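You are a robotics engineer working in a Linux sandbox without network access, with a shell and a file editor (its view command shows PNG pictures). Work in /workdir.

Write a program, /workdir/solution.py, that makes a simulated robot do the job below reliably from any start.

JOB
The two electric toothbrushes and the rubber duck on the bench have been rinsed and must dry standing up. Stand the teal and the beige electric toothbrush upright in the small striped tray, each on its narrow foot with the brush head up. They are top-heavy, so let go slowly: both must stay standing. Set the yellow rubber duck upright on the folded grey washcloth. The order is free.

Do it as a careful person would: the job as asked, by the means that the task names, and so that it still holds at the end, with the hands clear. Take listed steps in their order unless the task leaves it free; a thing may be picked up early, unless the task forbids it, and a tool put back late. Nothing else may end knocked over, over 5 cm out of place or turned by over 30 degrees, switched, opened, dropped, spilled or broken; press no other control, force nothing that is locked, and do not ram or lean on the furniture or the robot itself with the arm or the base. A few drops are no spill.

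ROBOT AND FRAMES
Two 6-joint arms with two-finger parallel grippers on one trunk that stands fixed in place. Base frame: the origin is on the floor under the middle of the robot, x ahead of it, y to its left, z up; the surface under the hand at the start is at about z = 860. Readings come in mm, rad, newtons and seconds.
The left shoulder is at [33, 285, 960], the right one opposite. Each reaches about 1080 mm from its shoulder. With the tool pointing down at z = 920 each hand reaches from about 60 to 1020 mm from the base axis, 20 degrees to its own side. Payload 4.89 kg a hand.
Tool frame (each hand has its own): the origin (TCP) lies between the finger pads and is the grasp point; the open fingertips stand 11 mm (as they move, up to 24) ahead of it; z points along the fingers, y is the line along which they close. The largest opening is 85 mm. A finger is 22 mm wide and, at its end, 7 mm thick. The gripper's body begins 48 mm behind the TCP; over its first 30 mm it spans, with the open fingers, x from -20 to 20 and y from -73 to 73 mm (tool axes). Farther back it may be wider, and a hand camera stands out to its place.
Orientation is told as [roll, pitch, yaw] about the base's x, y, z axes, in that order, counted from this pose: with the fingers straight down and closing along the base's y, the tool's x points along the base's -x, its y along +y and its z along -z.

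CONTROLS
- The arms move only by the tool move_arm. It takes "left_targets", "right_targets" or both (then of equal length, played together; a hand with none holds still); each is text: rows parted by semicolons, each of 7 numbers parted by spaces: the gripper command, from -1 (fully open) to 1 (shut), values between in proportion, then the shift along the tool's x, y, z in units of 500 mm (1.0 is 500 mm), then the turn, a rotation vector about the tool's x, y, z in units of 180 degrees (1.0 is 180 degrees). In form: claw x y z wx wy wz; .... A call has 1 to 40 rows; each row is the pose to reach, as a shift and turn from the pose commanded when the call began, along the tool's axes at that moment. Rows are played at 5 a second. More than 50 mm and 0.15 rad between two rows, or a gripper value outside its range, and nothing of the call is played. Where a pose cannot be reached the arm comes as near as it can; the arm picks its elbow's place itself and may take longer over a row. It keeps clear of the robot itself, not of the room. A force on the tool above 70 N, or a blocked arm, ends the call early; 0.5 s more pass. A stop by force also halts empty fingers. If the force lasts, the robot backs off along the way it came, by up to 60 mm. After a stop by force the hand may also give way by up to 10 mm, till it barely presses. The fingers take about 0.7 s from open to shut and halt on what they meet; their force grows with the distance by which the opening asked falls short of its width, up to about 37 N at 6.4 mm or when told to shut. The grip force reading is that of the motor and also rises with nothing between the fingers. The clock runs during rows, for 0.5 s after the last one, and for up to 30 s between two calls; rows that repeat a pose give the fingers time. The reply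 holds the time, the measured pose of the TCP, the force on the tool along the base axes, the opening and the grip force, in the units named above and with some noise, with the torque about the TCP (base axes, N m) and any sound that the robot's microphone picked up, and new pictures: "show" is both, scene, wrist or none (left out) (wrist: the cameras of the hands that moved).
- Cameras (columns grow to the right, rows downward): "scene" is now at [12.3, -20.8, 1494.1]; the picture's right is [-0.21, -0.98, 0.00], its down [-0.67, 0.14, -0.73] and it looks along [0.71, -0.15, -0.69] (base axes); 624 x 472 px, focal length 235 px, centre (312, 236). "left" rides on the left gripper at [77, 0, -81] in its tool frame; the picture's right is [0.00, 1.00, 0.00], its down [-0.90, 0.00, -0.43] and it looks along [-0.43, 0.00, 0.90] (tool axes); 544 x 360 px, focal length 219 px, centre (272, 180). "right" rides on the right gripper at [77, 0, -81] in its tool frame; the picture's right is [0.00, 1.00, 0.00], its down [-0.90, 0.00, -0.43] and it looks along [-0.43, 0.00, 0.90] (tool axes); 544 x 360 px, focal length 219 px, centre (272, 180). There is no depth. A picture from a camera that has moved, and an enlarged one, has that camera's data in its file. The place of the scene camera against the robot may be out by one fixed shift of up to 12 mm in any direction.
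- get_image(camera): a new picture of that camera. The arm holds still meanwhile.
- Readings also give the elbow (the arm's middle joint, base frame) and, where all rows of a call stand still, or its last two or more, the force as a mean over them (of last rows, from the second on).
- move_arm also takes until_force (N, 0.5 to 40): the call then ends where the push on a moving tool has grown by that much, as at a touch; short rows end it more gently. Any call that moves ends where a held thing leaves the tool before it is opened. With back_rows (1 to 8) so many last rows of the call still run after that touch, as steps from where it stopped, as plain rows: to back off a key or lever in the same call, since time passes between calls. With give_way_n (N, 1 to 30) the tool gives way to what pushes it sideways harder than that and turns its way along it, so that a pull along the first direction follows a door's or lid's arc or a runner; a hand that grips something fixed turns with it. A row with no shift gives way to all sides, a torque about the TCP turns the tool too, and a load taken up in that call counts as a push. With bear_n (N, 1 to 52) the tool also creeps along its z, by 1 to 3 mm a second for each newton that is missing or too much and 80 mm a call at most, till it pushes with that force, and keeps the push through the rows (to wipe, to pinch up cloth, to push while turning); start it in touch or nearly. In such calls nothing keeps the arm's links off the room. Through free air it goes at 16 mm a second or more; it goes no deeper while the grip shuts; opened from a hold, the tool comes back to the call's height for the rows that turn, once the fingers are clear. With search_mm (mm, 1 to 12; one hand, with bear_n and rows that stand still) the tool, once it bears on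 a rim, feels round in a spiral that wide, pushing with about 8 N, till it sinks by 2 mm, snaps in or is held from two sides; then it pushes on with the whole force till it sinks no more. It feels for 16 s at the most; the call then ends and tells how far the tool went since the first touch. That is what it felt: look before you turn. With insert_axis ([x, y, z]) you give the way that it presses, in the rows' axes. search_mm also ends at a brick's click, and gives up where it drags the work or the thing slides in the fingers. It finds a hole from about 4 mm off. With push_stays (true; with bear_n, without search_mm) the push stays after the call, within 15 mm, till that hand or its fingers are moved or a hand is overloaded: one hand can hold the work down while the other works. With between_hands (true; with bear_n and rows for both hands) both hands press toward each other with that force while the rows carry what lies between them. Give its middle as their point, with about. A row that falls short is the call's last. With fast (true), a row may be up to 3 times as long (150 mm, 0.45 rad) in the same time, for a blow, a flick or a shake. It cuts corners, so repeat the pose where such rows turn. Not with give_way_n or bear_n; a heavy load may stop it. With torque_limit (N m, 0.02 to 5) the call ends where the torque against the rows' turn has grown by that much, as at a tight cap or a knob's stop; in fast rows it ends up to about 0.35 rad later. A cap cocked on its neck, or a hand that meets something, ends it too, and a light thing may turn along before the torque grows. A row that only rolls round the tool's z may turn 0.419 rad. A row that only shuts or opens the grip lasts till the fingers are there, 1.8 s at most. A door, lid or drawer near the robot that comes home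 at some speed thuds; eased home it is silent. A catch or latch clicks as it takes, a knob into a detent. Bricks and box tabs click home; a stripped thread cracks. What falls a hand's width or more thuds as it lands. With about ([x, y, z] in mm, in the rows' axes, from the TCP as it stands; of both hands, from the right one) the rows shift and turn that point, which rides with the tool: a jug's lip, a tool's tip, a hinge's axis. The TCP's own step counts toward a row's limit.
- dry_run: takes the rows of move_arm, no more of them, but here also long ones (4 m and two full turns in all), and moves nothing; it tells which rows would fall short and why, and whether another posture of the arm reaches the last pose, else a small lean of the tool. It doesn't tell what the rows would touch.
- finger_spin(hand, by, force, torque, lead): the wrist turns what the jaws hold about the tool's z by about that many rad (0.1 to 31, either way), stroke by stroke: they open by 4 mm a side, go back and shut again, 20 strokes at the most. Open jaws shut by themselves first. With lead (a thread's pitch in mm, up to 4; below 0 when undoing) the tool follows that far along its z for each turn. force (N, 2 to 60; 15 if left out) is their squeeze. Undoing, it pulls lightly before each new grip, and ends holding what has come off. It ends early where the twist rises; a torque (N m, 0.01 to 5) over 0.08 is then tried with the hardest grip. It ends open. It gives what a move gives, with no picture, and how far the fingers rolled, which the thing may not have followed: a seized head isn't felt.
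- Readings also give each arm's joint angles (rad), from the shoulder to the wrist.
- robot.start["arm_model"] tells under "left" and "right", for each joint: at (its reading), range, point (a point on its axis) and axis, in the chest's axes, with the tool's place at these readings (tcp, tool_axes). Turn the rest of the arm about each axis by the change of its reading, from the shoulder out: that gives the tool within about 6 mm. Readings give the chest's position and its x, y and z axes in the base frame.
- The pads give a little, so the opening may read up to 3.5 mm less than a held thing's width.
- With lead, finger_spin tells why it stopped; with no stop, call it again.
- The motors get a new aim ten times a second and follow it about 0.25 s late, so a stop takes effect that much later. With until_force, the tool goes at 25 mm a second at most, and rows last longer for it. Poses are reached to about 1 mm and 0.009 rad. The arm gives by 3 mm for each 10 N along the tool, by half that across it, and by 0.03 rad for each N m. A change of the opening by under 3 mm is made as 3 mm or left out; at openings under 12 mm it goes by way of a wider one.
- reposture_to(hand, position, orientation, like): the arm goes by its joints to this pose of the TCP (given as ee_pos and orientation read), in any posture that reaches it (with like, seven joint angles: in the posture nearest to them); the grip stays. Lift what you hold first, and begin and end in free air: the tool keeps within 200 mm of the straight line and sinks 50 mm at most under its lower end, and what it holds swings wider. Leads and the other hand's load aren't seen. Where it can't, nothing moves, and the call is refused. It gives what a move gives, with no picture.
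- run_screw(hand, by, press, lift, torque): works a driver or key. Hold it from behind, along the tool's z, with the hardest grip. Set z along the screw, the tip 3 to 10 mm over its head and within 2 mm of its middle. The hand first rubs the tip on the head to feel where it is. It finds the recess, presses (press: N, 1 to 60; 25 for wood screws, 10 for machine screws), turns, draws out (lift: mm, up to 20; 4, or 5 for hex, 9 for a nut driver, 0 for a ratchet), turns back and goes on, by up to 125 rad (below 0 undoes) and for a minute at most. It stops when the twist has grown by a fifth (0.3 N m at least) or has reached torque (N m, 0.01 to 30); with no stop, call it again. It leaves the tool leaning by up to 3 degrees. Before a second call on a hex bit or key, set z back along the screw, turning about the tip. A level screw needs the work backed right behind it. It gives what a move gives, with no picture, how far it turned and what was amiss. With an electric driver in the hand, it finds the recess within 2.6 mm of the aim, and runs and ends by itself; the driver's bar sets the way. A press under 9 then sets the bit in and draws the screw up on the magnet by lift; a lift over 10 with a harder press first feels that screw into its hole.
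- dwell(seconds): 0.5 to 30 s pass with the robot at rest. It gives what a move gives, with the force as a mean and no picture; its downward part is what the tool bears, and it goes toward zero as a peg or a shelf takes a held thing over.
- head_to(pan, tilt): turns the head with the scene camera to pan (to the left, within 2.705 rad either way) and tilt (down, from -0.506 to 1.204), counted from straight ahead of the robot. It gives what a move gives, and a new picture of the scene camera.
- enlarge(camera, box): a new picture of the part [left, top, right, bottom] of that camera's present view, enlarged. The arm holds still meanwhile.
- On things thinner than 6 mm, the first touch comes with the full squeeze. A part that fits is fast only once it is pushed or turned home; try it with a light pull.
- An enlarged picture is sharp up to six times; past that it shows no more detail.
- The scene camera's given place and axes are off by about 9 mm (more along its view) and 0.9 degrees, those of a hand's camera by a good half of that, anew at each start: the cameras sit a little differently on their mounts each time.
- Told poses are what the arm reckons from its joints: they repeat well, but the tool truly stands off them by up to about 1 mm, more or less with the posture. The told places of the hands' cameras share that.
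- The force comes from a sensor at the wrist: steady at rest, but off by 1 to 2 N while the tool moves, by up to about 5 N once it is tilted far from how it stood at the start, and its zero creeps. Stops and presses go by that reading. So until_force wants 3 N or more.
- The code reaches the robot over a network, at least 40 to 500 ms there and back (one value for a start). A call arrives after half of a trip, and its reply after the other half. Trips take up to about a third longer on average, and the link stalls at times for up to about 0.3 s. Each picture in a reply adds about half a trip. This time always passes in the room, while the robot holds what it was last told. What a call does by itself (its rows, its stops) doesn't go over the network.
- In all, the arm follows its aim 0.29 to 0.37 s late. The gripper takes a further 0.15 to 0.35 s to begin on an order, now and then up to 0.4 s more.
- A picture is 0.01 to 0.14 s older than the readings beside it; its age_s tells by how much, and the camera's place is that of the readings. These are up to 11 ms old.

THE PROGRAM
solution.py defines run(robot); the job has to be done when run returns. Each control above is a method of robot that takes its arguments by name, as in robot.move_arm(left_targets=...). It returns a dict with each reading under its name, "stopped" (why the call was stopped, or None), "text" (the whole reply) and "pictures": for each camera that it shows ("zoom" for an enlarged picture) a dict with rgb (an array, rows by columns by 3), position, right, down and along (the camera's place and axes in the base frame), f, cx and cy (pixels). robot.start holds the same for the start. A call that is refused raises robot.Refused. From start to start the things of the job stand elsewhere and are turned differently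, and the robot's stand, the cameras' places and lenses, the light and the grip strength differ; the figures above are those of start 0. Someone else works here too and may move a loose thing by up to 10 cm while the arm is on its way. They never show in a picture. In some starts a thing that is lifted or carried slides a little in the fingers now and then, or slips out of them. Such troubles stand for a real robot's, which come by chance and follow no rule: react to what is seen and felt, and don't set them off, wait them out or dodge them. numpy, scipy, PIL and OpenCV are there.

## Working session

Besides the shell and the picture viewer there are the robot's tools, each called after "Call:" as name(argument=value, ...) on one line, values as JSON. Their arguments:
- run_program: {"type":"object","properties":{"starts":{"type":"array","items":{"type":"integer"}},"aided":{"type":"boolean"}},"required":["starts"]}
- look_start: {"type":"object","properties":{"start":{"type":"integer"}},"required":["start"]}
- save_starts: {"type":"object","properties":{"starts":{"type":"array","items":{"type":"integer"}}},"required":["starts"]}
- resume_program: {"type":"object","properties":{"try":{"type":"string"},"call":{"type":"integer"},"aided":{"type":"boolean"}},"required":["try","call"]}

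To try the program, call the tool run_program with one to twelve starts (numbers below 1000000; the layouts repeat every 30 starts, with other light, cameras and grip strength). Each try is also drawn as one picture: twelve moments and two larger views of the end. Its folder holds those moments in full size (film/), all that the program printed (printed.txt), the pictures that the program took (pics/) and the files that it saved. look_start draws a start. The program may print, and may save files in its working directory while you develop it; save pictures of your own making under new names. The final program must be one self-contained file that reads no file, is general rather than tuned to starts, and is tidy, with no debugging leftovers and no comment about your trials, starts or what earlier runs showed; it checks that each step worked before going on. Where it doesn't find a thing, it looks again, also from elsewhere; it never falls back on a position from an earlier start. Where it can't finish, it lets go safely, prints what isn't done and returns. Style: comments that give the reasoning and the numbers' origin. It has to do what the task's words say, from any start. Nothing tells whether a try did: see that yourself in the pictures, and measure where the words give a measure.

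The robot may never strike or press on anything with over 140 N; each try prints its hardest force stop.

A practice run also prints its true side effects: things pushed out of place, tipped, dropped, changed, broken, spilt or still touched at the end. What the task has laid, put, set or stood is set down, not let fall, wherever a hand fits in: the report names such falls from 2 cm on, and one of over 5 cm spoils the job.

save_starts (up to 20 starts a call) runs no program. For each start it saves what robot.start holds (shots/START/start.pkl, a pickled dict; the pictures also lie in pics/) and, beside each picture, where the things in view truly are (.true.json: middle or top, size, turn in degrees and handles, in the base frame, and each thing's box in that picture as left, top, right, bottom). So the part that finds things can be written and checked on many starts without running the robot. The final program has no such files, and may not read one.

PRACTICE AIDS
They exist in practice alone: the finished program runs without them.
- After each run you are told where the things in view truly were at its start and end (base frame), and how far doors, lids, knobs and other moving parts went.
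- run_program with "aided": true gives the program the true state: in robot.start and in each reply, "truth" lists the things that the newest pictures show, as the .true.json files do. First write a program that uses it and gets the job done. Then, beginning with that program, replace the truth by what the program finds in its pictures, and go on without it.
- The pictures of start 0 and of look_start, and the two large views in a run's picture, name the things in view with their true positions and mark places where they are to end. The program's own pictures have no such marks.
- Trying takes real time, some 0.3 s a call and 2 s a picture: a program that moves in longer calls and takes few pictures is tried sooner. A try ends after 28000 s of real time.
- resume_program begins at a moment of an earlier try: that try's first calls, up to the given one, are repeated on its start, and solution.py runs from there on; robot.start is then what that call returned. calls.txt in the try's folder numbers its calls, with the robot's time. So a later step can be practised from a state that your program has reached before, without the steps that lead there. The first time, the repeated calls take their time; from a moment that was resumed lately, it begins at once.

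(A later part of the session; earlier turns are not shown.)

```bash
cd /workdir && ls && wc -l src/* && cat src/a_head.py src/b1_view.py
```

```text
__pycache__
base_exp.py
build.py
col.py
col2.py
colours.pkl
data.py
kin.py
mont.py
pics
runs
shots
show.py
show2.py
solution.py
src
src_bak1
src_bak2
src_bak3
start0
t1.py
t_cal.py
t_cal2.py
t_cal3.py
t_cloth.py
t_cls.py
t_duck.py
t_fallen.py
t_false.py
t_find.py
t_hand.py
t_meas.py
t_plan.py
t_prof.py
t_reg.py
t_route.py
t_search.py
t_snap.py
t_tray.py
t_tray2.py
t_tray3.py
t_tray4.py
t_tray5.py
t_tray6.py
t_tray7.py
t_wood.py
tab.py
tidy.py
v
   80 src/a_head.py
  228 src/b1_view.py
  368 src/b2_things.py
  161 src/c_arm.py
  181 src/d_bench.py
  233 src/e_plan.py
  311 src/f_job.py
  147 src/x_aided.py
   84 src/y_dev.py
   16 src/z_drop.py
   23 src/z_duck.py
   20 src/z_ends.py
   15 src/z_lean.py
 1867 total
"""Stand two electric toothbrushes in the striped tray and set the rubber duck on the washcloth.

For each thing in turn: the head looks over the bench, a hand looks down on the thing, the planner
picks the arm and grip that leave most room, and the hand takes the thing, looks at its place once
more, sets it down by feel and sees that it stands.  A thing that can't be had in a grip fit for
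setting it down is first laid where it can.  When a step fails, the hand lets go safely and all
begins anew with a look over the bench.

Lengths are in mm and in the base frame unless a name says otherwise.  A pose is a pair
(position, rotation matrix).  Sizes and colours are those measured on the things themselves.
"""
import copy
import itertools
from collections import namedtuple
from operator import itemgetter

import cv2
import numpy as np
from scipy import ndimage, optimize
from scipy.spatial import ConvexHull, cKDTree
from scipy.spatial.transform import Rotation

BENCH = 860.0
UP = np.array([0.0, 0.0, 1.0])
FINGERS_DOWN = np.diag([-1.0, 1.0, -1.0])       # the tool's axes at orientation [0, 0, 0]


class Setback(Exception):
    """A step did not work out; the caller looks again and decides anew."""


class DeadEnd(Setback):
    """A setback that another try will hardly mend."""


def unit(vector):
    return vector / np.linalg.norm(vector, axis=-1, keepdims=True)


def turn(axis, degrees):
    return Rotation.from_rotvec(np.radians(degrees) * np.asarray(axis, float)).as_matrix()


def heading(degrees):
    return np.array([np.cos(np.radians(degrees)), np.sin(np.radians(degrees)), 0.0])


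def bearing(vector):
    return np.degrees(np.arctan2(vector[1], vector[0]))


def angle_between(a, b):
    return np.degrees(np.arccos(np.clip(unit(a) @ unit(b), -1, 1)))


def swing(a, b):
    """The shortest rotation that takes direction a to direction b."""
    return Rotation.align_vectors([b], [a])[0].as_matrix()


def at_height(point, z):
    return np.array([point[0], point[1], z])


def shifted(pose, shift):
    return pose[0] + shift, pose[1]


def compose(outer, inner):
    return outer[0] + outer[1] @ inner[0], outer[1] @ inner[1]


def inverse(pose):
    return -pose[1].T @ pose[0], pose[1].T


def place(pose, points):
    return pose[0] + np.asarray(points) @ pose[1].T


# ---------------------------------------------------------------------------------------------
# Pictures
# ---------------------------------------------------------------------------------------------

def ramp(value, zero, one):
    return np.clip((value - zero) / (one - zero), 0, 1)


def box(xs, ys, zs):
    return np.array(list(itertools.product(xs, ys, zs)), float)


def sample(image, pixels):
    """The image's values between pixels; pixels has (column, row) as its last axis."""
    grid = pixels.reshape(-1, pixels.shape[-2], 2).astype(np.float32)
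    values = cv2.remap(image, grid, None, cv2.INTER_LINEAR, borderMode=cv2.BORDER_REPLICATE)
    return values.reshape(pixels.shape[:-1] + image.shape[2:])


def climb(score, steps, rounds):
    """Maximises score(x) from x = 0 by a pattern search that halves its steps `rounds` times."""
    moves = np.diag(np.array(steps, float))[np.nonzero(steps)]
    x = np.zeros(len(steps))
    best = score(x)
    for _ in range(rounds):
        for _ in range(12):
            before = x
            for move in moves:
                for trial in (x + move, x - move):
                    value = score(trial)
                    if value > best:
                        x, best = trial, value
                        break
            if x is before:
                break
            stride = x - before                     # follow a slanting ridge while that pays
            while (value := score(x + stride)) > best:
                x, best = x + stride, value
        moves = moves / 2
    return x, best


class View:
    """A picture with its camera, and how much each pixel looks like each material (0 to 1)."""

    def __init__(self, picture, bench_points=np.zeros((0, 3)), wood_hue=(0, 0)):
        self.rgb = picture["rgb"].astype(np.float32)
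        self.height, self.width = self.rgb.shape[:2]
        self.position = np.array(picture["position"], float)
        self.axes = np.column_stack([picture["right"], picture["down"], picture["along"]])
        self.focal = picture["f"]
        self.centre = np.array([picture["cx"], picture["cy"]]) - 0.5    # array indices count middles
        self.visible = np.pad(np.ones((self.height - 2, self.width - 2), np.float32), 1)
        self.wood_hue = wood_hue
        self.looks = self.classify()
        self.bench = self.bench_mask(bench_points)
        for name in ("grey", "drab"):       # floor and cabinets are grey too
            self.looks[name] = np.where(self.bench, self.looks[name], np.minimum(self.looks[name], 0.4))
        self.running_votes = {}

    def classify(self):
        """Colours are log ratios of channels less those of the wood, which cancels cast and light.

        Typical values (red, yellow, light): teal -0.42, -0.37, -0.25; beige 0, -0.15, 0; duck
        0.03, 1.1, -0.15; tray -0.11, -0.26, 0.07; cloth -0.16, -0.32, -0.2.  The limits lie
        midway between them; only that of teal lies nearer to grey, as glare pales the teal.
        """
        smooth = cv2.GaussianBlur(self.rgb, (0, 0), 0.9)
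        r, g, b = np.moveaxis(np.log(smooth + 8), 2, 0)
        red, yellow = r - g, g - b
        wooden = ((red > 0.05) & (red < 0.4) & (yellow > 0.22) & (yellow < 0.75)
                  & (smooth[..., 1] > 80) & (smooth[..., 0] < 250))
        wood = (0.19, 0.34, 5.14)       # its values in neutral light, for a picture that shows next to none
        if wooden.mean() > 0.02:
            wood = [np.median(channel[wooden]) for channel in (red, yellow, g)]
        # Seen flatly, the wood pales; then the hue that this camera saw from above is truer.
        self.wood_hue = max(self.wood_hue, wood[:2], key=itemgetter(1))
        red, yellow, light = red - self.wood_hue[0], yellow - self.wood_hue[1], g - wood[2]
        self.light = light
        # Grain, shade and glare move the wood along red = 0.82 yellow; beige and grey lie 0.12 off
        # that line.  Where glare has clipped the red channel, only yellow and light are left.
        shade, clipped = light.clip(-0.45, 0.2), smooth[..., 0] > 246
        pale = np.where(clipped, ramp(yellow + 0.3 * light, -0.075, -0.105),
                        ramp(red - 0.82 * yellow - 0.036 * shade, 0.055, 0.09))
        pink = np.where(clipped, ramp(yellow + 0.3 * light, -0.18, -0.155),
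                        ramp(red - 0.3 * yellow + 0.07 * shade, -0.005, 0.02))
        cool = ramp(yellow + 0.08 * light, -0.13, -0.19)
        greenish = ramp(red - 0.3 * yellow, -0.085, -0.125) * ~clipped
        looks = {
            "teal": greenish * ramp(yellow, -0.52, -0.46) * ramp(yellow, -0.02, -0.08),
            "beige": pale * pink * ramp(yellow + 0.08 * light, -0.26, -0.22) * ramp(red, 0.2, 0.15)
            * ramp(light, -1.2, -0.9),
            "yellow": ramp(yellow, 0.16, 0.36) * ramp(red, -0.24, -0.18),
            "orange": ramp(yellow, 0.0, 0.15) * ramp(red, 0.22, 0.36),
            "grey": cool * (1 - pink) * (1 - greenish) * ramp(light, -1.3, -1.0),
            "wood": (1 - pale) * (1 - cool * ~clipped) * ramp(yellow, 0.26, 0.16) * ramp(light, -0.9, -0.7)
            * np.maximum(ramp(red - 0.82 * yellow, -0.09, -0.06), clipped),
        }
        looks["white"] = looks["grey"] * ramp(light, -0.45, -0.15)
        looks["warm grey"] = looks["grey"] * ramp(red + yellow + 0.1 * light, -0.44, -0.38)     # tray, not cloth
        looks["yellow"] = ndimage.grey_closing(looks["yellow"], 5)      # fills eyes and highlights
        # The tray's outer walls are dark brown and off-white, and tinted by the wood beside them.
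        looks["drab"] = (1 - looks["wood"]) * (1 - looks["yellow"]) * (1 - looks["teal"])
        return {name: look.astype(np.float32) for name, look in looks.items()}

    def bench_mask(self, bench_points):
        """1 within the outline of all the wood and of the points that are known to lie on the bench."""
        wood = ndimage.binary_opening(self.looks["wood"] > 0.8, np.ones((7, 7)))
        ahead = bench_points[(bench_points - self.position) @ self.axes[:, 2] > 20]
        pixels = np.concatenate([np.argwhere(wood)[:, ::-1], self.project(ahead)]).astype(np.int32, order="C")
        mask = np.zeros(wood.shape, np.uint8)
        return cv2.fillConvexPoly(mask, cv2.convexHull(pixels), 1) if len(pixels) else mask

    def copy(self):
        twin = copy.copy(self)
        twin.visible = self.visible.copy()
        return twin

    def project(self, points):
        local = (np.asarray(points) - self.position) @ self.axes
        return self.centre + self.focal * local[..., :2] / np.maximum(local[..., 2:], 5.0)

    def unproject(self, pixels, z):
        """The points at height z that these pixels show."""
        flat = (np.asarray(pixels, float) - self.centre) / self.focal
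        rays = flat @ self.axes[:, :2].T + self.axes[:, 2]
        return self.position + rays * ((z - self.position[2]) / np.minimum(rays[..., 2:], -0.05))

    def outline(self, points):
        return cv2.convexHull(self.project(points).astype(np.float32))[:, 0]

    def stencil(self, solids):
        """1 where any of these convex solids appears."""
        mask = np.zeros((self.height, self.width), np.uint8)
        for points in solids:
            corners = np.round(16 * self.outline(points).clip(-1e5, 1e5)).astype(np.int32)
            cv2.fillConvexPoly(mask, corners, 1, shift=4)
        return mask

    def hide(self, solids, margin=2):
        """Marks the pixels behind these solids as telling nothing, for or against."""
        self.visible[cv2.dilate(self.stencil(solids), np.ones((2 * margin + 1,) * 2, np.uint8)) > 0] = 0
        self.running_votes = {}

    def share(self, material, solid):
        """The share of that material in what shows of a convex solid."""
        return np.average(self.looks[material], weights=self.stencil([solid]) * self.visible + 1e-9)

    def votes(self, material, corners):
        """Inside a convex polygon: the pixels of that material less all others, to a fraction of a pixel."""
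        if material not in self.running_votes:
            votes = (2 * self.looks[material] - 1) * self.visible
            self.running_votes[material] = np.pad(np.cumsum(votes, 1, dtype=float), ((0, 0), (1, 1)))
        running = self.running_votes[material]
        top, bottom = corners[:, 1].min(), corners[:, 1].max()
        rows = np.arange(max(0, round(top)), min(self.height - 1, round(bottom)) + 1)
        if len(rows) == 0 or top == bottom:
            return 0.0
        first = corners[:, 1].argmin()
        ring = np.concatenate([corners[first:], corners[:first + 1]])
        last = ring[:, 1].argmax()
        sums = []
        for side in (ring[:last + 1], ring[:last - 1:-1]):
            columns = (np.interp(rows, side[:, 1], side[:, 0]) + 0.5).clip(0, self.width)
            whole = columns.astype(int)
            part = columns - whole
            sums.append((1 - part) * running[rows, whole] + part * running[rows, whole + 1])
        share = np.minimum(rows + 0.5, bottom) - np.maximum(rows - 0.5, top)
        return float(share @ (sums[0] - sums[1]))


def fingertip_reach(opening):
    """How far the fingertips stand ahead of the TCP: an arc from 24 mm shut to 11 mm open."""
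    return 24 - 13 * (opening / 85) ** 2


def finger_solids(opening):
    """Convex solids (tool frame) that cover what the hand camera sees of its own gripper."""
    half, tip = opening / 2, fingertip_reach(opening)
    pad = box((-11, 11), (half, half + 10), (tip - 38, tip))
    links = np.concatenate([box((-14, 14), (half, half + 20), (tip - 33,)), box((-20, 20), (6, 75), (-58,))])
    return [solid * [1, side, 1] for solid in (pad, links) for side in (-1, 1)] + [
        box((-20, 20), (-45, 45), (-70, -48))]


def remount(view, tool, correction):
    """Moves the view's camera by a shift in the tool's axes and a roll (degrees) about its sight."""
    view.position = view.position + tool[1] @ correction[:3]
    view.axes = view.axes @ turn(UP, correction[3])


# The free outline of a fully open fingertip as the hand camera sees it (tool frame, y counted
# outward from the gripping face): up its back, over its end, and down the far edge of its face.
FINGERTIP = np.array([(9.3, 8.0, 4), (9.0, 8.3, 11), (9.0, 0.15, 11), (-10.4, 0.15, 11), (-11.0, 0.5, -14)])


def mount_correction(view, tool, opening):
    """How the hand camera truly sits, from where it sees the edges of the open black fingertips.

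    The mount is off by some 5 mm, too much for a grip with 8 mm to spare on each side.  Returns
    the correction for remount() and the share of the edges that were found there.
    """
    points, normals = [], []
    for side in (-1, 1):
        chain = place(tool, (FINGERTIP + [0, opening / 2, 0]) * [1, side, 1])
        for a, b, count in zip(chain, chain[1:], (6, 12, 12, 14)):
            points.append(a + np.linspace(0.15, 0.85, count)[:, None] * (b - a))
            along = unit(view.project(b) - view.project(a))
            normals.append(np.tile(side * np.array([-along[1], along[0]]), (count, 1)))
    points, normals = np.concatenate(points), np.concatenate(normals)
    brightness = np.minimum(np.exp(view.light), 1.0)

    def contrast(correction, gap):
        local = (points - view.position - tool[1] @ correction[:3]) @ view.axes @ turn(UP, correction[3])
        pixels = view.centre + view.focal * local[:, :2] / local[:, 2:]
        outside, inside = sample(brightness, np.stack([pixels + gap * normals, pixels - gap * normals]))
        return outside - inside

    # A coarse grid over nearly three times the mount's usual error, then two ever finer climbs.
    grid = box(np.arange(-14, 15, 2), np.arange(-14, 15, 2), np.arange(-12, 13, 3)) @ view.axes.T @ tool[1]
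    correction = max(np.pad(grid, ((0, 0), (0, 1))), key=lambda c: contrast(c, 3.5).sum())
    for gap, steps in ((2.5, (1, 1, 1, 0.5)), (1.0, (0.5, 0.5, 0.5, 0.25))):
        def guess(x):
            return correction + np.append(tool[1].T @ view.axes @ x[:3], x[3])
        correction = guess(climb(lambda x: contrast(guess(x), gap).sum(), steps, 4)[0])
    return correction, np.mean(contrast(correction, 2.0) > 0.2)
```

```bash
cd /workdir && cat src/b2_things.py
```

```text
# ---------------------------------------------------------------------------------------------
# The things, and how they are found in a picture
# ---------------------------------------------------------------------------------------------

TRAY_FLOOR, CLOTH_TOP = BENCH + 4, BENCH + 21
MOVED_AT_MOST = 135.0   # others move a thing by up to 100 mm; the rest is the error of two pictures
# The part of the bench's plane that either hand can reach, in cells of 6 mm.
CELL = 6.0
CELLS = np.array([box((x,), np.arange(-850, 850, CELL), (BENCH,)) for x in np.arange(300, 1020, CELL)])


def loft(*rings, corners=24):
    """The points of level ellipses, each given as (z, half length, half width, x of its middle)."""
    circle = np.array([heading(angle) for angle in np.arange(corners) * 360 / corners])
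    return np.concatenate([circle * [a, b, 0] + [x, 0, z] for z, a, b, x in rings])


def filling(solid):
    """Points 4 mm apart that fill a convex solid."""
    low, high = solid.min(0), solid.max(0)
    grid = box(*(np.linspace(a, b, int((b - a) / 4) + 2) for a, b in zip(low, high)))
    faces = ConvexHull(solid).equations
    return np.concatenate([solid, grid[(grid @ faces[:, :3].T + faces[:, 3]).max(1) < 0.5]])


def border(view, points, spacing):
    """Points round a convex solid's outline, about `spacing` mm apart, and its outward normals in the picture."""
    corners = points[cv2.convexHull(view.project(points).astype(np.float32), returnPoints=False)[:, 0]]
    ring = np.concatenate([corners, corners[:1]])
    run = np.append(0, np.cumsum(np.linalg.norm(np.diff(ring, axis=0), axis=1)))
    stops = np.arange(spacing / 2, run[-1], spacing)
    sides = np.diff(view.project(ring), axis=0)[np.searchsorted(run, stops) - 1]
    return np.column_stack([np.interp(stops, run, c) for c in ring.T]), unit(sides[:, ::-1] * [1, -1] + 1e-9)


class Thing:
    """A thing of the job: its shape as convex solids in its own frame, and where it was last seen."""

    material = None         # the colour of `solids`
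    solids = ()
    mark = None             # (colour, solid) of a small part that tells which way round the thing is
    longest = 0             # which of its axes runs along its length
    yaws = ()               # the turns from which the search sets out
    pass_grade = 0.6        # where the thing truly is, grade() gives 0.7 to 1
    least_showing = 0.7     # of less than this share of it, a picture tells too little
    slack = 4.0             # how far the true outline may lie from that of `solids`

    # Of things that are carried:
    rights_itself = False
    balls = None            # balls (x, y, z, radius) that cover it
    release = ()            # the openings by which it is let go; the gripper's least step is 3 mm
    clearance = 0.0         # how high it is held over its place before it is lowered
    lookouts = ()           # the directions from its place, counted from the tool's x, from which that shows

    def __init__(self, name, bulk):
        self.name, self.bulk = name, bulk           # bulk: convex solids that make up all of it
        self.middle = (self.solids[0].min(0) + self.solids[0].max(0)) / 2
        self.points = np.concatenate([filling(solid) for solid in bulk])
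        self.tree = cKDTree(self.points)
        self.pose = None                            # None while it is not known where the thing is

    @property
    def centre(self):
        return place(self.pose, self.middle)

    @property
    def axis(self):
        return self.pose[1][:, self.longest]

    @property
    def on_end(self):
        return self.axis[2] > 0.7

    @property
    def resting(self):
        """The height of its middle when it lies on the bare bench."""
        return BENCH + self.middle[2]

    @property
    def sharpest(self):
        """(colour, solid) of the part whose outline shows most sharply."""
        return self.material, self.solids[0]

    def distances(self, points):
        """How far each point is from the thing, up to 100 mm."""
        return self.tree.query(place(inverse(self.pose), points), distance_upper_bound=100)[0].clip(0, 100)

    def way_to(self, pose):
        """The farthest that any of its points is from where that pose has it."""
        return np.linalg.norm(place(pose, self.points) - place(self.pose, self.points), axis=1).max()

    def is_near(self, pose, limit):
        return np.linalg.norm(place(pose, self.middle) - self.centre) < limit

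    def showing(self, view, pose=None):
        """The share of it that ought to be in the picture."""
        return sample(view.visible, view.project(place(pose or self.pose, self.points[::7]))[None]).mean()

    def stances(self):
        """The ways it can rest, as (height of its middle, rotation)."""
        return [(self.resting, turn(UP, yaw)) for yaw in self.yaws]

    def levelled(self, degrees):
        """Its rotation when it lies on the bare bench and points that way."""
        return turn(UP, degrees)

    def nudged(self, pose, shift, twist):
        """The pose shifted, and turned about the thing's middle by a rotation vector in degrees."""
        rotation = cv2.Rodrigues(np.radians(twist))[0] @ pose[1]
        return place(pose, self.middle) + shift - rotation @ self.middle, rotation

    def agreement(self, view, pose):
        """The pixels of the right colour inside the thing's outline less those of a wrong one."""
        outlines = [view.outline(place(pose, solid)) for solid in self.solids]
        total = sum(view.votes(self.material, outline) for outline in outlines)
        for pair in itertools.combinations(outlines, 2):
            area, overlap = cv2.intersectConvexConvex(*pair)
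            if area > 1:
                total -= view.votes(self.material, cv2.convexHull(overlap)[:, 0])
        if self.mark:
            total += 2 * view.votes(self.mark[0], view.outline(place(pose, self.mark[1])))
        return total

    def settle(self, view, pose, rounds=5):
        """Slides and turns the thing on its support till it agrees best with the picture."""
        centre = place(pose, self.middle)
        lengthwise = turn(UP, bearing(view.unproject(view.project(centre + pose[1][:, 2]), centre[2]) - centre))

        def guess(x):
            return self.nudged(pose, lengthwise @ at_height(x, 0), x[2] * UP)
        return guess(climb(lambda x: self.agreement(view, guess(x)), (8, 8, 10), rounds)[0])

    def lay_flat(self, view):
        """Slides it along the line of sight onto the bare bench."""
        rotation = self.levelled(bearing(self.axis))
        middle = view.unproject(view.project(self.centre), self.resting)
        self.pose = self.settle(view, (middle - rotation @ self.middle, rotation))

    def triangulate(self, views):
        """Finds its height too, and its slope if it can have one, from views to either side of it."""
        sight = unit(views[0].position - self.centre)
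        across = unit(np.cross(self.axis, UP))

        def guess(x):
            return self.nudged(self.pose, x[:3] @ [sight, across, self.axis], x[3:] @ [across, UP])
        self.pose = guess(climb(lambda x: sum(self.agreement(view, guess(x)) / view.focal ** 2 for view in views),
                                (16, 3, 3, 0 if self.rights_itself else 10, 3), 6)[0])

    def edges(self, view, pose, reach):
        """The sharp edges within `reach` mm of the outline, which are truer than the colours' limits.

        Returns points of the outline (own frame), the pixels where they show, normals and weights.
        """
        material, solid = self.sharpest
        points, normals = border(view, place(pose, solid), 1.0)
        scale = view.focal / np.median((points - view.position) @ view.axes[:, 2]).clip(50)    # pixels a mm
        count = int(4 * max(2.5, reach * scale))                    # four probes to a pixel
        probes = view.project(points)[:, None] + np.arange(-count, count + 1)[:, None] / 4 * normals[:, None]
        slope = ndimage.gaussian_filter(sample(view.rgb, probes), (1, 2.5, 0), order=(0, 1, 0), mode="nearest")
        width = 4 * max(1.5, 1.2 * scale)
        look = sample(view.looks[material], probes)
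        colour_ends = (-2.5 * width * ndimage.gaussian_filter1d(look, width, 1, order=1, mode="nearest")).clip(0)
        # A glossy rim mirrors what lies behind it and is lost in places, so neighbours are pooled.
        merit = ndimage.gaussian_filter1d(np.log1p(np.linalg.norm(slope, axis=2)) * (0.3 + colour_ends), 3, 0)
        best = merit.argmax(1)
        good = (sample(view.visible, probes).min(1) > 0.5) & (np.abs(best - count) < count - 1)
        weights = 0.6 * np.sqrt((merit.max(1) - merit.mean(1)).clip(0, 1))
        return place(inverse(pose), points[good]), probes[good, best[good]], normals[good], weights[good]

    def snap(self, view, pose, doubt):
        """Draws the outline onto the edges, which are good to 0.7 pixels.

        The pose is out by about `doubt`: mm along x, y and z, then degrees about them.
        """
        def guess(x):
            return self.nudged(pose, *np.split(x * doubt, 2))

        def misses(x, points, pixels, normals, weights):
            miss = np.sum((view.project(place(guess(x), points)) - pixels) * normals, 1) / 0.7
            return np.append(weights * np.sign(miss) * np.sqrt(np.log1p(miss ** 2)), x)     # strays count little

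        x = np.zeros(6)
        for reach in (7.0, 3.0, 1.5):
            x = optimize.least_squares(misses, x, args=self.edges(view, guess(x), reach)).x
        return guess(x)

    def grade(self, view, pose):
        """The share of the outline that has the thing's colour just inside and not just outside."""
        contrasts, count = [], 0
        for solid in self.solids:
            points, normals = border(view, place(pose, solid), 5)
            reach = np.maximum(2.5, self.slack * view.focal / np.linalg.norm(points - view.position, axis=1))
            probes = view.project(points) + np.array([-1, 1])[:, None, None] * reach[:, None] * normals
            others = view.stencil([place(pose, other) for other in self.solids if other is not solid])
            free = sample(others, probes)[1] == 0
            inside, outside = sample(view.looks[self.material], probes) > 0.5
            contrasts.extend((inside & ~outside)[free & (sample(view.visible, probes).min(0) > 0.5)])
            count += free.sum()
        return sum(contrasts) / max(len(contrasts), 0.35 * count)       # a third at least has to show

    def likeness(self, view, pose):
        """0 to 1, from what tells it from other things of its colour and size."""
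        return 1.0

    def gone(self, view):
        """Whether its place shows well, but hardly any of its colour."""
        return self.showing(view) > 0.25 and view.share(self.material, place(self.pose, self.solids[0])) < 0.2

    def follow(self, view):
        """Its pose if it is still about where it was, else None."""
        pose = self.settle(view, self.pose)
        return pose if self.is_near(pose, 30) and self.grade(view, pose) > self.pass_grade else None

    def relocate(self, view):
        """Its pose in a close view, even if someone has moved it; None if it is not to be seen."""
        return self.follow(view) or self.find([view], MOVED_AT_MOST)

    def find(self, views, within=np.inf):
        """The pose that fits best, if it fits well and is no farther than that from where the thing was."""
        rating, pose = max((self.search(view) for view in views), key=itemgetter(0))
        return pose if rating > 0.55 and (self.pose is None or self.is_near(pose, within)) else None

    def search(self, view):
        """The best (rating, pose) among all patches of the thing's colour within reach."""
        cells = CELLS + 20 * UP                                 # about half as high as the things
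        patches = ndimage.gaussian_filter(
            sample(view.looks[self.material] * view.visible * view.bench, view.project(cells)), 24 / CELL)
        steep = unit(view.position - cells)[..., 2] > 0.45      # a flat look tells nothing of distance
        peaks = (patches == ndimage.maximum_filter(patches, 7)) & (patches > 0.2) & steep
        best = (0.0, None)
        for seed in view.project(cells[peaks][np.argsort(-patches[peaks])[:20]]):
            poses = [(view.unproject(seed, z) - axes @ self.middle, axes) for z, axes in self.stances()]
            for rounds, keep in ((1, 4), (5, 1)):
                poses = sorted((self.settle(view, pose, rounds) for pose in poses),
                               key=lambda pose: -self.agreement(view, pose))[:keep]
            rating = self.grade(view, poses[0]) * self.likeness(view, poses[0])
            rating *= ramp(self.showing(view, poses[0]), self.least_showing - 0.4, self.least_showing)
            best = max(best, (rating, poses[0]), key=itemgetter(0))
        return best


class Brush(Thing):
    """Its origin is the middle of the foot, and z runs toward the head."""

    solids = (loft((0, 14.55, 14.55, 0), (129, 13.55, 13.55, 0), (150, 8, 8, 0), corners=48),)
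    mark = ("white", loft((152, 6, 6, 0), (200, 3, 3, 0), corners=8))
    balls = np.array([(0, 0, z, 16.0) for z in range(10, 145, 15)] + [(0, 0, z, 9) for z in range(160, 221, 15)])
    release = (24, 27, 30, 33, 36, 42, 52)      # the first two only ease the squeeze
    clearance = 44.0                            # so that the foot passes 18 mm over the tray's rim
    lookouts = (-80, -40, 0, 40, 80)            # held upright, it has the camera low behind it, looking ahead
    longest = 2
    resting = BENCH + 16.5                      # 14.5 on its side, 17 on its key

    def __init__(self, colour):
        neck_and_head = loft((150, 7, 7, 0), (222, 10, 10, 0), corners=8)
        super().__init__(f"{colour} toothbrush", (self.solids[0], neck_and_head))
        self.material = colour

    def stances(self):
        lying = [(self.resting, swing(UP, heading(yaw))) for yaw in range(0, 360, 20)]
        return lying + [(TRAY_FLOOR + self.middle[2], np.eye(3))]

    def levelled(self, degrees):
        now = bearing(self.axis)        # lying on its key, it rises toward the head by 1 in 40
        return turn(UP, degrees - now) @ swing(self.axis, heading(now) + 0.025 * UP) @ self.pose[1]

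    def likeness(self, view, pose):
        """Unlike the pill box, a handle ends after 150 mm; unlike the comb, it goes on in a neck."""
        telling = view.visible * (1 - view.stencil([place(pose, self.solids[0])]))
        across = unit(np.cross(pose[1][:, 2], pose[0] - view.position))

        def share(material, start, end, beside=0):
            points = place(pose, np.outer(np.arange(start, end, 3), UP))
            pixels = view.project(np.stack([points - beside * across, points + beside * across]))
            return np.where(sample(telling, pixels) > 0.5, sample(view.looks[material], pixels), 0.5).mean()
        flaws = (share("wood", 156, 216), share(self.material, 165, 200, 11), share(self.material, -45, -20))
        return 1 - 0.6 * ramp(max(flaws), 0.3, 0.8)


class Duck(Thing):
    """Its origin is under its middle, and x runs toward the beak."""

    material = "yellow"
    solids = (loft((1, 12, 12, -3), (10, 33, 32, -3), (23, 39, 35.5, -6), (35, 15, 34, 1), (37, 8, 17, -31)),
              loft((32, 6, 6, 17), (38, 16, 16, 17), (50, 24, 22.5, 18.5), (59, 22, 22, 17), (69, 16, 16, 17),
                   (75, 6, 6, 17), corners=16))
    mark = ("orange", box((36, 42), (-11, 11), (47, 52)))
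    yaws = range(0, 360, 30)
    rights_itself = True
    balls = np.array([(-16, 0, 26, 28), (10, 0, 26, 28), (17, 0, 53, 25)], float)
    release = (66, 72, 78, 85)
    clearance = 19.0                # so it stays at the height at which it is carried
    lookouts = (105, 180, 255)      # in the hand it hides all but what is under and beside the camera

    def __init__(self):
        super().__init__("rubber duck", self.solids)


class Cloth(Thing):
    """Its origin is under its middle."""

    where = "on the washcloth"
    material = "grey"
    # It is folded a little askew, and its edges are wavy.
    solids = (np.array([(x, y, z) for x, y in ((53, 45), (-60, 52), (-53, -45), (60, -52)) for z in (0.0, 19.0)]),)
    yaws = range(0, 180, 30)
    slack = 9.0
    least_showing = 0.5

    def __init__(self):
        super().__init__("washcloth", self.solids)

    def likeness(self, view, pose):
        """A fifth of the cloth at most has the warmer grey of the tray, of clear plastic and of glare."""
        return ramp(view.share("warm grey", place(pose, self.solids[0])), 0.45, 0.25)


class Tray(Thing):
    """Its origin is under its middle, and x runs along the longer sides."""

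    where = "in the striped tray"
    material = "drab"
    pass_grade = 0.4            # its shadow blurs the foot of the walls
    solids = (box((-64, 64), (-51, 51), (0, 30)),)
    mark = sharpest = ("grey", box((-64, 64), (-51, 51), (28,)))      # all within the rounded rim
    yaws = range(0, 180, 30)
    slack = 6.0
    least_showing = 0.55

    def __init__(self):
        self.walls = [box((-64, 64), (48 * side, 51 * side), (0, 30)) for side in (-1, 1)]
        self.walls += [box((61 * side, 64 * side), (-51, 51), (0, 30)) for side in (-1, 1)]
        super().__init__("striped tray", (*self.walls, box((-64, 64), (-51, 51), (0, 4))))

    def likeness(self, view, pose):
        """Stripes make the light ripple by 30 % along the outer walls; the cloth's folds, by 3 %."""
        ripples = [0.0]
        corners = place(pose, [(64, 51, 14), (-64, 51, 14), (-64, -51, 14), (64, -51, 14), (64, 51, 14)])
        for a, b in zip(corners, corners[1:]):
            pixels = view.project(np.linspace(a, b, 100)[8:-8])[None]
            seen = ndimage.minimum_filter1d(sample(view.visible, pixels)[0], 9) > 0.5
            if np.cross(b - a, UP) @ (view.position - a) > 0 and seen.sum() > 20:
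                light = sample(view.light, pixels)[0]
                ripples.append(np.median(np.abs(light - ndimage.uniform_filter1d(light, 9))[seen]))
        # From straight above no outer wall shows, and only its warmer grey is left to go by.
        warm = view.share("warm grey", place(pose, self.mark[1]))
        return max(ramp(max(ripples), 0.05, 0.12), 0.85 * ramp(warm, 0.4, 0.7))


    def rim_grade(self, view, pose):
        """Seen flatly, its shadow passes for more of it; so the rim has to be a sharp edge round grey."""
        rim = place(pose, self.mark[1])
        showing = sample(view.visible, view.project(border(view, rim, 1.0)[0])[None]) > 0.5
        sharp = np.sum(self.edges(view, pose, 1.5)[3] > 0.25) / max(showing.sum(), showing.size / 3)
        return sharp * view.share("grey", rim) * self.grade(view, pose)

    def relocate(self, view):
        """The true rim is graded 0.45 to 1, one with only two sides in place 0.5 at most."""
        best = (0.38, None)
        for shift in [0 * UP] + [way * heading(angle) for way in (35, 80) for angle in range(0, 360, 45)]:
            guess = shifted(self.pose, shift)
            for pose in (guess, self.settle(view, guess)):
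                pose = self.snap(view, pose, (8, 8, 0, 0, 0, 8))
                if self.is_near(pose, MOVED_AT_MOST):
                    best = max(best, (self.rim_grade(view, pose), pose), key=itemgetter(0))
            if best[0] > 0.65:
                break
        return best[1]
```

```bash
cd /workdir && cat src/c_arm.py src/d_bench.py
```

```text
# ---------------------------------------------------------------------------------------------
# The arms
# ---------------------------------------------------------------------------------------------

# Link lengths, worked out from the joint points in robot.start["arm_model"].
UPPER_ARM, FOREARM, WRIST_INSET, WRIST_LINK, WRIST_TO_TCP = 425.0, 392.0, 134.0, 100.0, 242.0
FULL_OPENING = 85.0


def glide(waypoints, pivot=np.zeros(3), step=30.0, step_degrees=5.0):
    """Poses that lead through the waypoints, the tool's point `pivot` going in straight lines.

    The steps stay under move_arm's limits of 50 mm and 8.6 degrees a row.
    """
    poses = []
    for (p0, r0), (p1, r1) in zip(waypoints, waypoints[1:]):
        twist = Rotation.from_matrix(r0.T @ r1).as_rotvec()
        a, b = p0 + r0 @ pivot, p1 + r1 @ pivot
        angle = np.linalg.norm(twist)
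        length = np.linalg.norm(b - a) + angle * np.linalg.norm(pivot)
        count = int(max(length / step, np.degrees(angle) / step_degrees)) + 1
        shares = np.arange(1, count + 1) / count
        for share, r in zip(shares, r0 @ Rotation.from_rotvec(np.outer(shares, twist)).as_matrix()):
            poses.append((a + share * (b - a) - r @ pivot, r))
    return poses


def finger_balls(opening):
    """Balls (x, y, z, radius; tool frame) that cover the fingers and their links."""
    tip = fingertip_reach(opening)
    balls = [(x, out, z, radius) for x in (-7, 0, 7) for out, z, radius in ((4, tip - 4, 5), (5, tip - 14, 6))]
    balls += [(0, 4, -8, 13), (0, 13, -30, 19), (0, 12, -55, 22)]
    return np.array([(x, side * (opening / 2 + out), z, r) for side in (-1, 1) for x, out, z, r in balls])


# Balls that cover the gripper's body, the box on its back, the hand camera and the last joint.
HAND_BALLS = np.array([(0, -20, -68, 24), (0, 20, -68, 24), (0, 0, -105, 43), (0, 0, -145, 44),
                       (0, 0, -190, 46), (0, 0, -242, 54), (0, 0, -270, 48), (-42, 0, -110, 34),
                       (55, 0, -95, 14), (84, 0, -93, 23)], float)


class Arm:
    """One arm: its kinematics, and its moves in terms of absolute poses."""

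    def __init__(self, link, side):
        self.link, self.side = link, side
        self.outward = 1 if side == "left" else -1
        start = link.robot.start
        self.root = np.add(start["chest position"], start["arm_model"][side]["point"][0])
        # Here the arm hides nothing of the bench from the head and leaves the other arm room.
        self.rest = (self.root + [270, 140 * self.outward, 190], FINGERS_DOWN)
        self.aim = self.pose
        self.asked_opening = FULL_OPENING

    def reading(self, name):
        return np.array(self.link.reply[f"{self.side}_{name}"], float)

    @property
    def pose(self):
        rotation = Rotation.from_euler("xyz", self.reading("orientation")).as_matrix()
        return self.reading("ee_pos"), rotation @ FINGERS_DOWN

    @property
    def opening(self):
        return float(self.reading("opening"))

    def link_balls(self, poses):
        """Balls that cover wrist and forearm in each pose; None if a pose is out of easy reach.

        This is the closed-form inverse kinematics for the posture that the arm starts in
        (elbow up, wrist not flipped), which it keeps under move_arm.
        """
        p, r = np.array([pose[0] for pose in poses]), np.array([pose[1] for pose in poses])
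        wrist = p - WRIST_TO_TCP * r[:, :, 2]
        offset = wrist - self.root
        radius = np.hypot(offset[:, 0], offset[:, 1])
        if radius.min() < 230 or np.hypot(wrist[:, 0], wrist[:, 1]).min() < 260:
            return None                                 # too near its own shoulder or the trunk
        pan = np.arctan2(offset[:, 1], offset[:, 0]) + self.outward * np.arcsin(WRIST_INSET / radius)
        ahead = np.stack([np.cos(pan), np.sin(pan), 0 * pan], 1)
        across = np.cross(UP, ahead)
        link = np.cross(r[:, :, 2], across)
        if np.linalg.norm(link, axis=1).min() < 0.3:
            return None                                 # within 17 degrees of the wrist's dead point
        link = unit(link)
        knuckle = wrist - WRIST_LINK * link
        out, rise = np.sum((knuckle - self.root) * ahead, 1), knuckle[:, 2] - self.root[2]
        span = np.hypot(out, rise)
        if span.max() > UPPER_ARM + FOREARM - 14 or span.min() < 240:
            return None                                 # elbow nearly straight or folded
        roll = np.arctan2(np.sum(r[:, :, 1] * link, 1), -np.sum(r[:, :, 0] * link, 1))
        if np.abs(np.unwrap(roll)).max() > 2.9:
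            return None                                 # the last joint ends at 3.05 rad
        slope = np.arctan2(rise, out) + np.arccos(
            (UPPER_ARM ** 2 + span ** 2 - FOREARM ** 2) / (2 * UPPER_ARM * span))
        elbow = self.root + UPPER_ARM * (np.cos(slope)[:, None] * ahead + np.sin(slope)[:, None] * UP)
        cuff = knuckle + self.outward * WRIST_INSET * across
        centres = [(wrist + knuckle) / 2, knuckle, (knuckle + cuff) / 2]
        centres += [cuff + share * (elbow - cuff) for share in np.linspace(0, 0.75, 7)]
        centres = np.concatenate(centres)
        return np.column_stack([centres, np.full(len(centres), 56.0)])

    def row(self, pose):
        """The pose and the opening asked for as a row of move_arm."""
        shift, rotation = compose(inverse(self.aim), pose)
        claw = 1 - 2 * self.asked_opening / FULL_OPENING
        values = [claw, *(shift / 500), *(Rotation.from_matrix(rotation).as_rotvec() / np.pi)]
        return " ".join(f"{value:.6f}" for value in values)

    def play(self, poses, **options):
        """Plays the poses as rows.  Returns why the arm stopped early, or None."""
        for first in range(0, len(poses), 40):
            part = poses[first:first + 40]
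            rows = ";".join(self.row(pose) for pose in part)
            stopped = self.link.call("move_arm", **{f"{self.side}_targets": rows}, **options)["stopped"]
            # Rows count from the commanded pose, which is not told.  The reading scatters round it
            # by 1 mm and 0.009 rad, so it only nudges the estimate, unless the move fell short.
            error = compose(inverse(part[-1]), self.pose)
            twist = Rotation.from_matrix(error[1]).as_rotvec()
            miss = max(np.linalg.norm(error[0]) / 4, np.linalg.norm(twist) / 0.02)
            if stopped or miss > 1:
                self.aim = self.pose
            else:
                self.aim = compose(part[-1], (0.4 * error[0], Rotation.from_rotvec(0.2 * twist).as_matrix()))
            if stopped or miss > 3:
                return stopped or f"the {self.side} arm fell short"
        return None

    def travel(self, waypoints, **pace):
        """Goes through the waypoints in free air."""
        stopped = self.play(glide([self.aim, *waypoints], **pace))
        if stopped:
            raise Setback(stopped.split(";")[0])

    def feel(self, pose, force, step):
        """Creeps toward the pose and tells whether something was touched on the way."""
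        return self.play(glide([self.aim, pose], step=step), until_force=force) is not None

    def grip(self, *openings):
        """Drives the fingers to one opening after the other while the arm holds still."""
        rows = []
        for self.asked_opening in openings:
            rows.append(self.row(self.aim))
        self.link.call("move_arm", **{f"{self.side}_targets": ";".join(rows)})


class Link:
    """The robot together with its latest reply."""

    def __init__(self, robot):
        self.robot, self.reply = robot, dict(robot.start)

    def call(self, control, **arguments):
        try:
            reply = getattr(self.robot, control)(**arguments)
        except self.robot.Refused as refusal:
            raise Setback(f"{control} was refused: {refusal}") from refusal
        self.reply.update(reply)
        return reply


# ---------------------------------------------------------------------------------------------
# What is where on the bench
# ---------------------------------------------------------------------------------------------

SCENE_ERROR = 18.0      # what is left of the head camera's error once it is matched with the hands'


class Bench:
    """Takes pictures and keeps track of the things of the job and of all else that lies about."""

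    def __init__(self, link, arms):
        self.link = link
        self.duck, self.tray, self.cloth = Duck(), Tray(), Cloth()
        self.brushes = [Brush("beige"), Brush("teal")]
        self.things = [self.duck, *self.brushes, self.tray, self.cloth]
        self.cluttered = np.zeros(CELLS.shape[:2], bool)
        self.on_bench = np.zeros(CELLS.shape[:2], bool)
        self.snags = []             # places of the TCP where it met something unseen or could not see its goal
        self.head_mount = None
        self.mounts, self.wood_hues = {}, {}        # of the hands' cameras
        pictures = link.robot.start["pictures"]
        self.recognise([self.hand_view(arm, pictures[arm.side]) for arm in arms])

    def home_of(self, thing):
        return self.cloth if thing is self.duck else self.tray

    def is_home(self, thing):
        """Whether it stands upright with its whole foot in the tray, or its body on the cloth."""
        home = self.home_of(thing)
        if thing.pose is None or home.pose is None:
            return False
        # The inner half of the cloth; the tray's floor less a foot's radius, with 7 mm for errors of sight.
        limits = (28, 24) if thing is self.duck else (54, 41)
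        return bool(angle_between(thing.pose[1][:, 2], UP) < 10
                    and np.all(np.abs(place(inverse(home.pose), thing.pose[0])[:2]) < limits))

    def enlarged(self, camera, view, points):
        """A new picture of the part of that view which holds these points, enlarged six times at most."""
        size = np.array([view.width, view.height])
        pixels = view.project(points).clip(0, size)
        half = size * np.clip(((np.ptp(pixels, axis=0) + 16) / size).max(), 1 / 6, 1) / 2
        middle = ((pixels.min(0) + pixels.max(0)) / 2).clip(half, size - half)
        corners = [int(value) for value in (*(middle - half), *(middle + half))]
        return self.link.call("enlarge", camera=camera, box=corners)["pictures"]["zoom"]

    def hand_view(self, arm, picture=None):
        """A view from that hand.  Its camera is set right by the first good look at the open fingers."""
        picture = picture or self.link.call("get_image", camera=arm.side)["pictures"][arm.side]
        view = View(picture, CELLS[self.on_bench], self.wood_hues.get(arm.side, (0, 0)))
        self.wood_hues.setdefault(arm.side, view.wood_hue)
        if arm.side not in self.mounts and arm.opening > FULL_OPENING - 2:
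            correction, share = mount_correction(view, arm.pose, arm.opening)
            if share > 0.7:
                self.mounts[arm.side] = correction
        remount(view, arm.pose, self.mounts.get(arm.side, np.zeros(4)))
        view.hide([place(arm.pose, solid) for solid in finger_solids(arm.opening)])
        return view

    def close_view(self, arm, view, points):
        return self.hand_view(arm, self.enlarged(arm.side, view, points))

    def scene_views(self):
        """The left and the right half of the reachable bench, overlapping by more than a brush's length."""
        whole = View(self.link.call("head_to", pan=-0.08, tilt=0.75)["pictures"]["scene"])
        return [View(self.enlarged("scene", whole, box((480, 950), (y - 360, y + 360), (BENCH, BENCH + 100))))
                for y in (200, -320)]

    def survey(self):
        """Looks over the whole bench with the head; the arms have to be at rest."""
        views = self.scene_views()
        self.head_mount = self.head_mount or self.compare_cameras(views)
        for view in views:
            view.position, view.axes = view.position + self.head_mount[0], self.head_mount[1] @ view.axes
        on_bench = np.any([sample(view.bench * view.visible, view.project(CELLS)) > 0.5 for view in views], 0)
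        self.on_bench = ndimage.binary_erosion(on_bench, iterations=int(SCENE_ERROR / CELL), border_value=1)
        for thing in self.recognise(views, tolerance=SCENE_ERROR):
            thing.pose = None

    def compare_cameras(self, views):
        """The head's camera misplaces things by up to 45 mm; those of the hands see truer.

        Returns the shift and the rotation of the head's camera that mend that, and forgets the
        things on which the cameras disagree.
        """
        true, seen = [], []
        for thing in self.things:
            pose = None if thing.pose is None else thing.find(views, within=65)
            if pose is None:
                thing.pose = None
            else:
                true.append(thing.centre - views[0].position)
                seen.append(place(pose, thing.middle) - views[0].position)
        true, seen = np.reshape(true, (-1, 3)), np.reshape(seen, (-1, 3))

        def mount(x):       # x counts in the errors that the mount is said to have: 12 mm and 0.9 degrees
            return 12 * x[:3], turn(x[3:], 0.9)

        def misses(x):      # a thing is placed to 4 mm, which is 0.004 rad from the head
            shift, rotation = mount(x)
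            return np.append((unit(seen) @ rotation.T - unit(true - shift)) / 0.004, x)
        return mount(optimize.least_squares(misses, np.zeros(6), loss="soft_l1").x)

    def recognise(self, views, tolerance=0, within=np.inf):
        """Brings everything up to date from views from above.  Returns the things that are missing.

        A thing keeps its pose unless it is seen more than `tolerance` away from it.
        """
        def depth(thing):
            return np.inf if thing.pose is None else np.linalg.norm(thing.pose[0] - views[0].position)

        missing = []
        for thing in [*sorted([self.duck, *self.brushes], key=depth), self.tray, self.cloth]:
            if thing.pose is None:
                thing.pose = thing.find(views)
            elif thing.showing(view := max(views, key=thing.showing)) > thing.least_showing:
                pose = thing.follow(view)
                if pose is None or thing.likeness(view, pose) < 0.5:
                    pose = thing.find(views, within)
                if pose is None:
                    missing.append(thing)
                elif thing.way_to(pose) > tolerance:
                    thing.pose = pose
            if thing.pose is not None and thing not in missing:
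                for view in views:
                    view.hide([place(thing.pose, solid) for solid in thing.bulk])
        if self.duck.pose is not None and self.cloth.pose is not None:
            self.seat_duck(min(views, key=lambda view: np.linalg.norm(view.position - self.duck.centre)))
        for view in views:
            self.map_clutter(view)
        return missing

    def seat_duck(self, view):
        """Slides the duck along the line of sight onto the cloth or the bench, whichever is under it."""
        ray = self.duck.centre - view.position

        def seated(z):
            return shifted(self.duck.pose, ray * (z - self.duck.pose[0][2]) / ray[2])
        # How far its middle is within the cloth's 110 x 98 mm; near the edge it rests on both.
        inset = min((55, 49) - np.abs(place(inverse(self.cloth.pose), seated(CLOTH_TOP)[0])[:2]))
        self.duck.pose = seated(BENCH + (CLOTH_TOP - BENCH) * ramp(inset, -15, 15))

    def map_clutter(self, view):
        """Notes the cells that show neither wood, nor glare, nor a thing of the job and its shadow."""
        pixels = view.project(CELLS + 6 * UP)
        seen = (sample(view.visible, pixels) > 0.5) & (unit(view.position - CELLS)[..., 2] > 0.45)
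        foreign = (sample(view.looks["wood"], pixels) < 0.5) & (sample(view.rgb, pixels)[..., 1] < 235)
        for thing in self.things:
            if thing.pose is not None:
                foreign[foreign] = thing.distances(CELLS[foreign] + 10 * UP) > 14
        self.cluttered[seen] = (foreign & (sample(view.bench, pixels) > 0))[seen]

    def lies_free(self, thing):
        """Whether nothing is so near that the thing might rest on it."""
        points = place(thing.pose, thing.points)
        others = [other for other in self.things if other is not thing and other.pose is not None]
        return (all(other.distances(points).min() > 8 for other in others)
                and np.sum(thing.distances(CELLS[self.cluttered] + 10 * UP) < 22) < 4)

    def hide_in_front(self, view, thing):
        """Masks what may hide the thing: the duck and brushes, and the near walls of a tray it is in."""
        def depth(other):
            return np.linalg.norm((other.centre - view.position)[:2])

        for other in (self.duck, *self.brushes):
            if other is not thing and other.pose is not None and (
                    thing in (self.tray, self.cloth) or depth(other) < depth(thing)):
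                view.hide([place(other.pose, solid) for solid in other.bulk], margin=4)
        if thing in self.brushes and self.is_home(thing):
            eye = place(inverse(self.tray.pose), view.position)
            view.hide([place(self.tray.pose, wall) for wall in self.tray.walls
                       if (eye - wall.mean(0))[:2] @ wall.mean(0)[:2] > 0], margin=6)

    def track(self, thing, view):
        """The thing's pose in a close view; raises a Setback if it is no longer about where it was."""
        self.hide_in_front(view, thing)
        pose = thing.follow(view)
        if pose is None:
            raise Setback(f"the {thing.name} is not where it was")
        return pose
```

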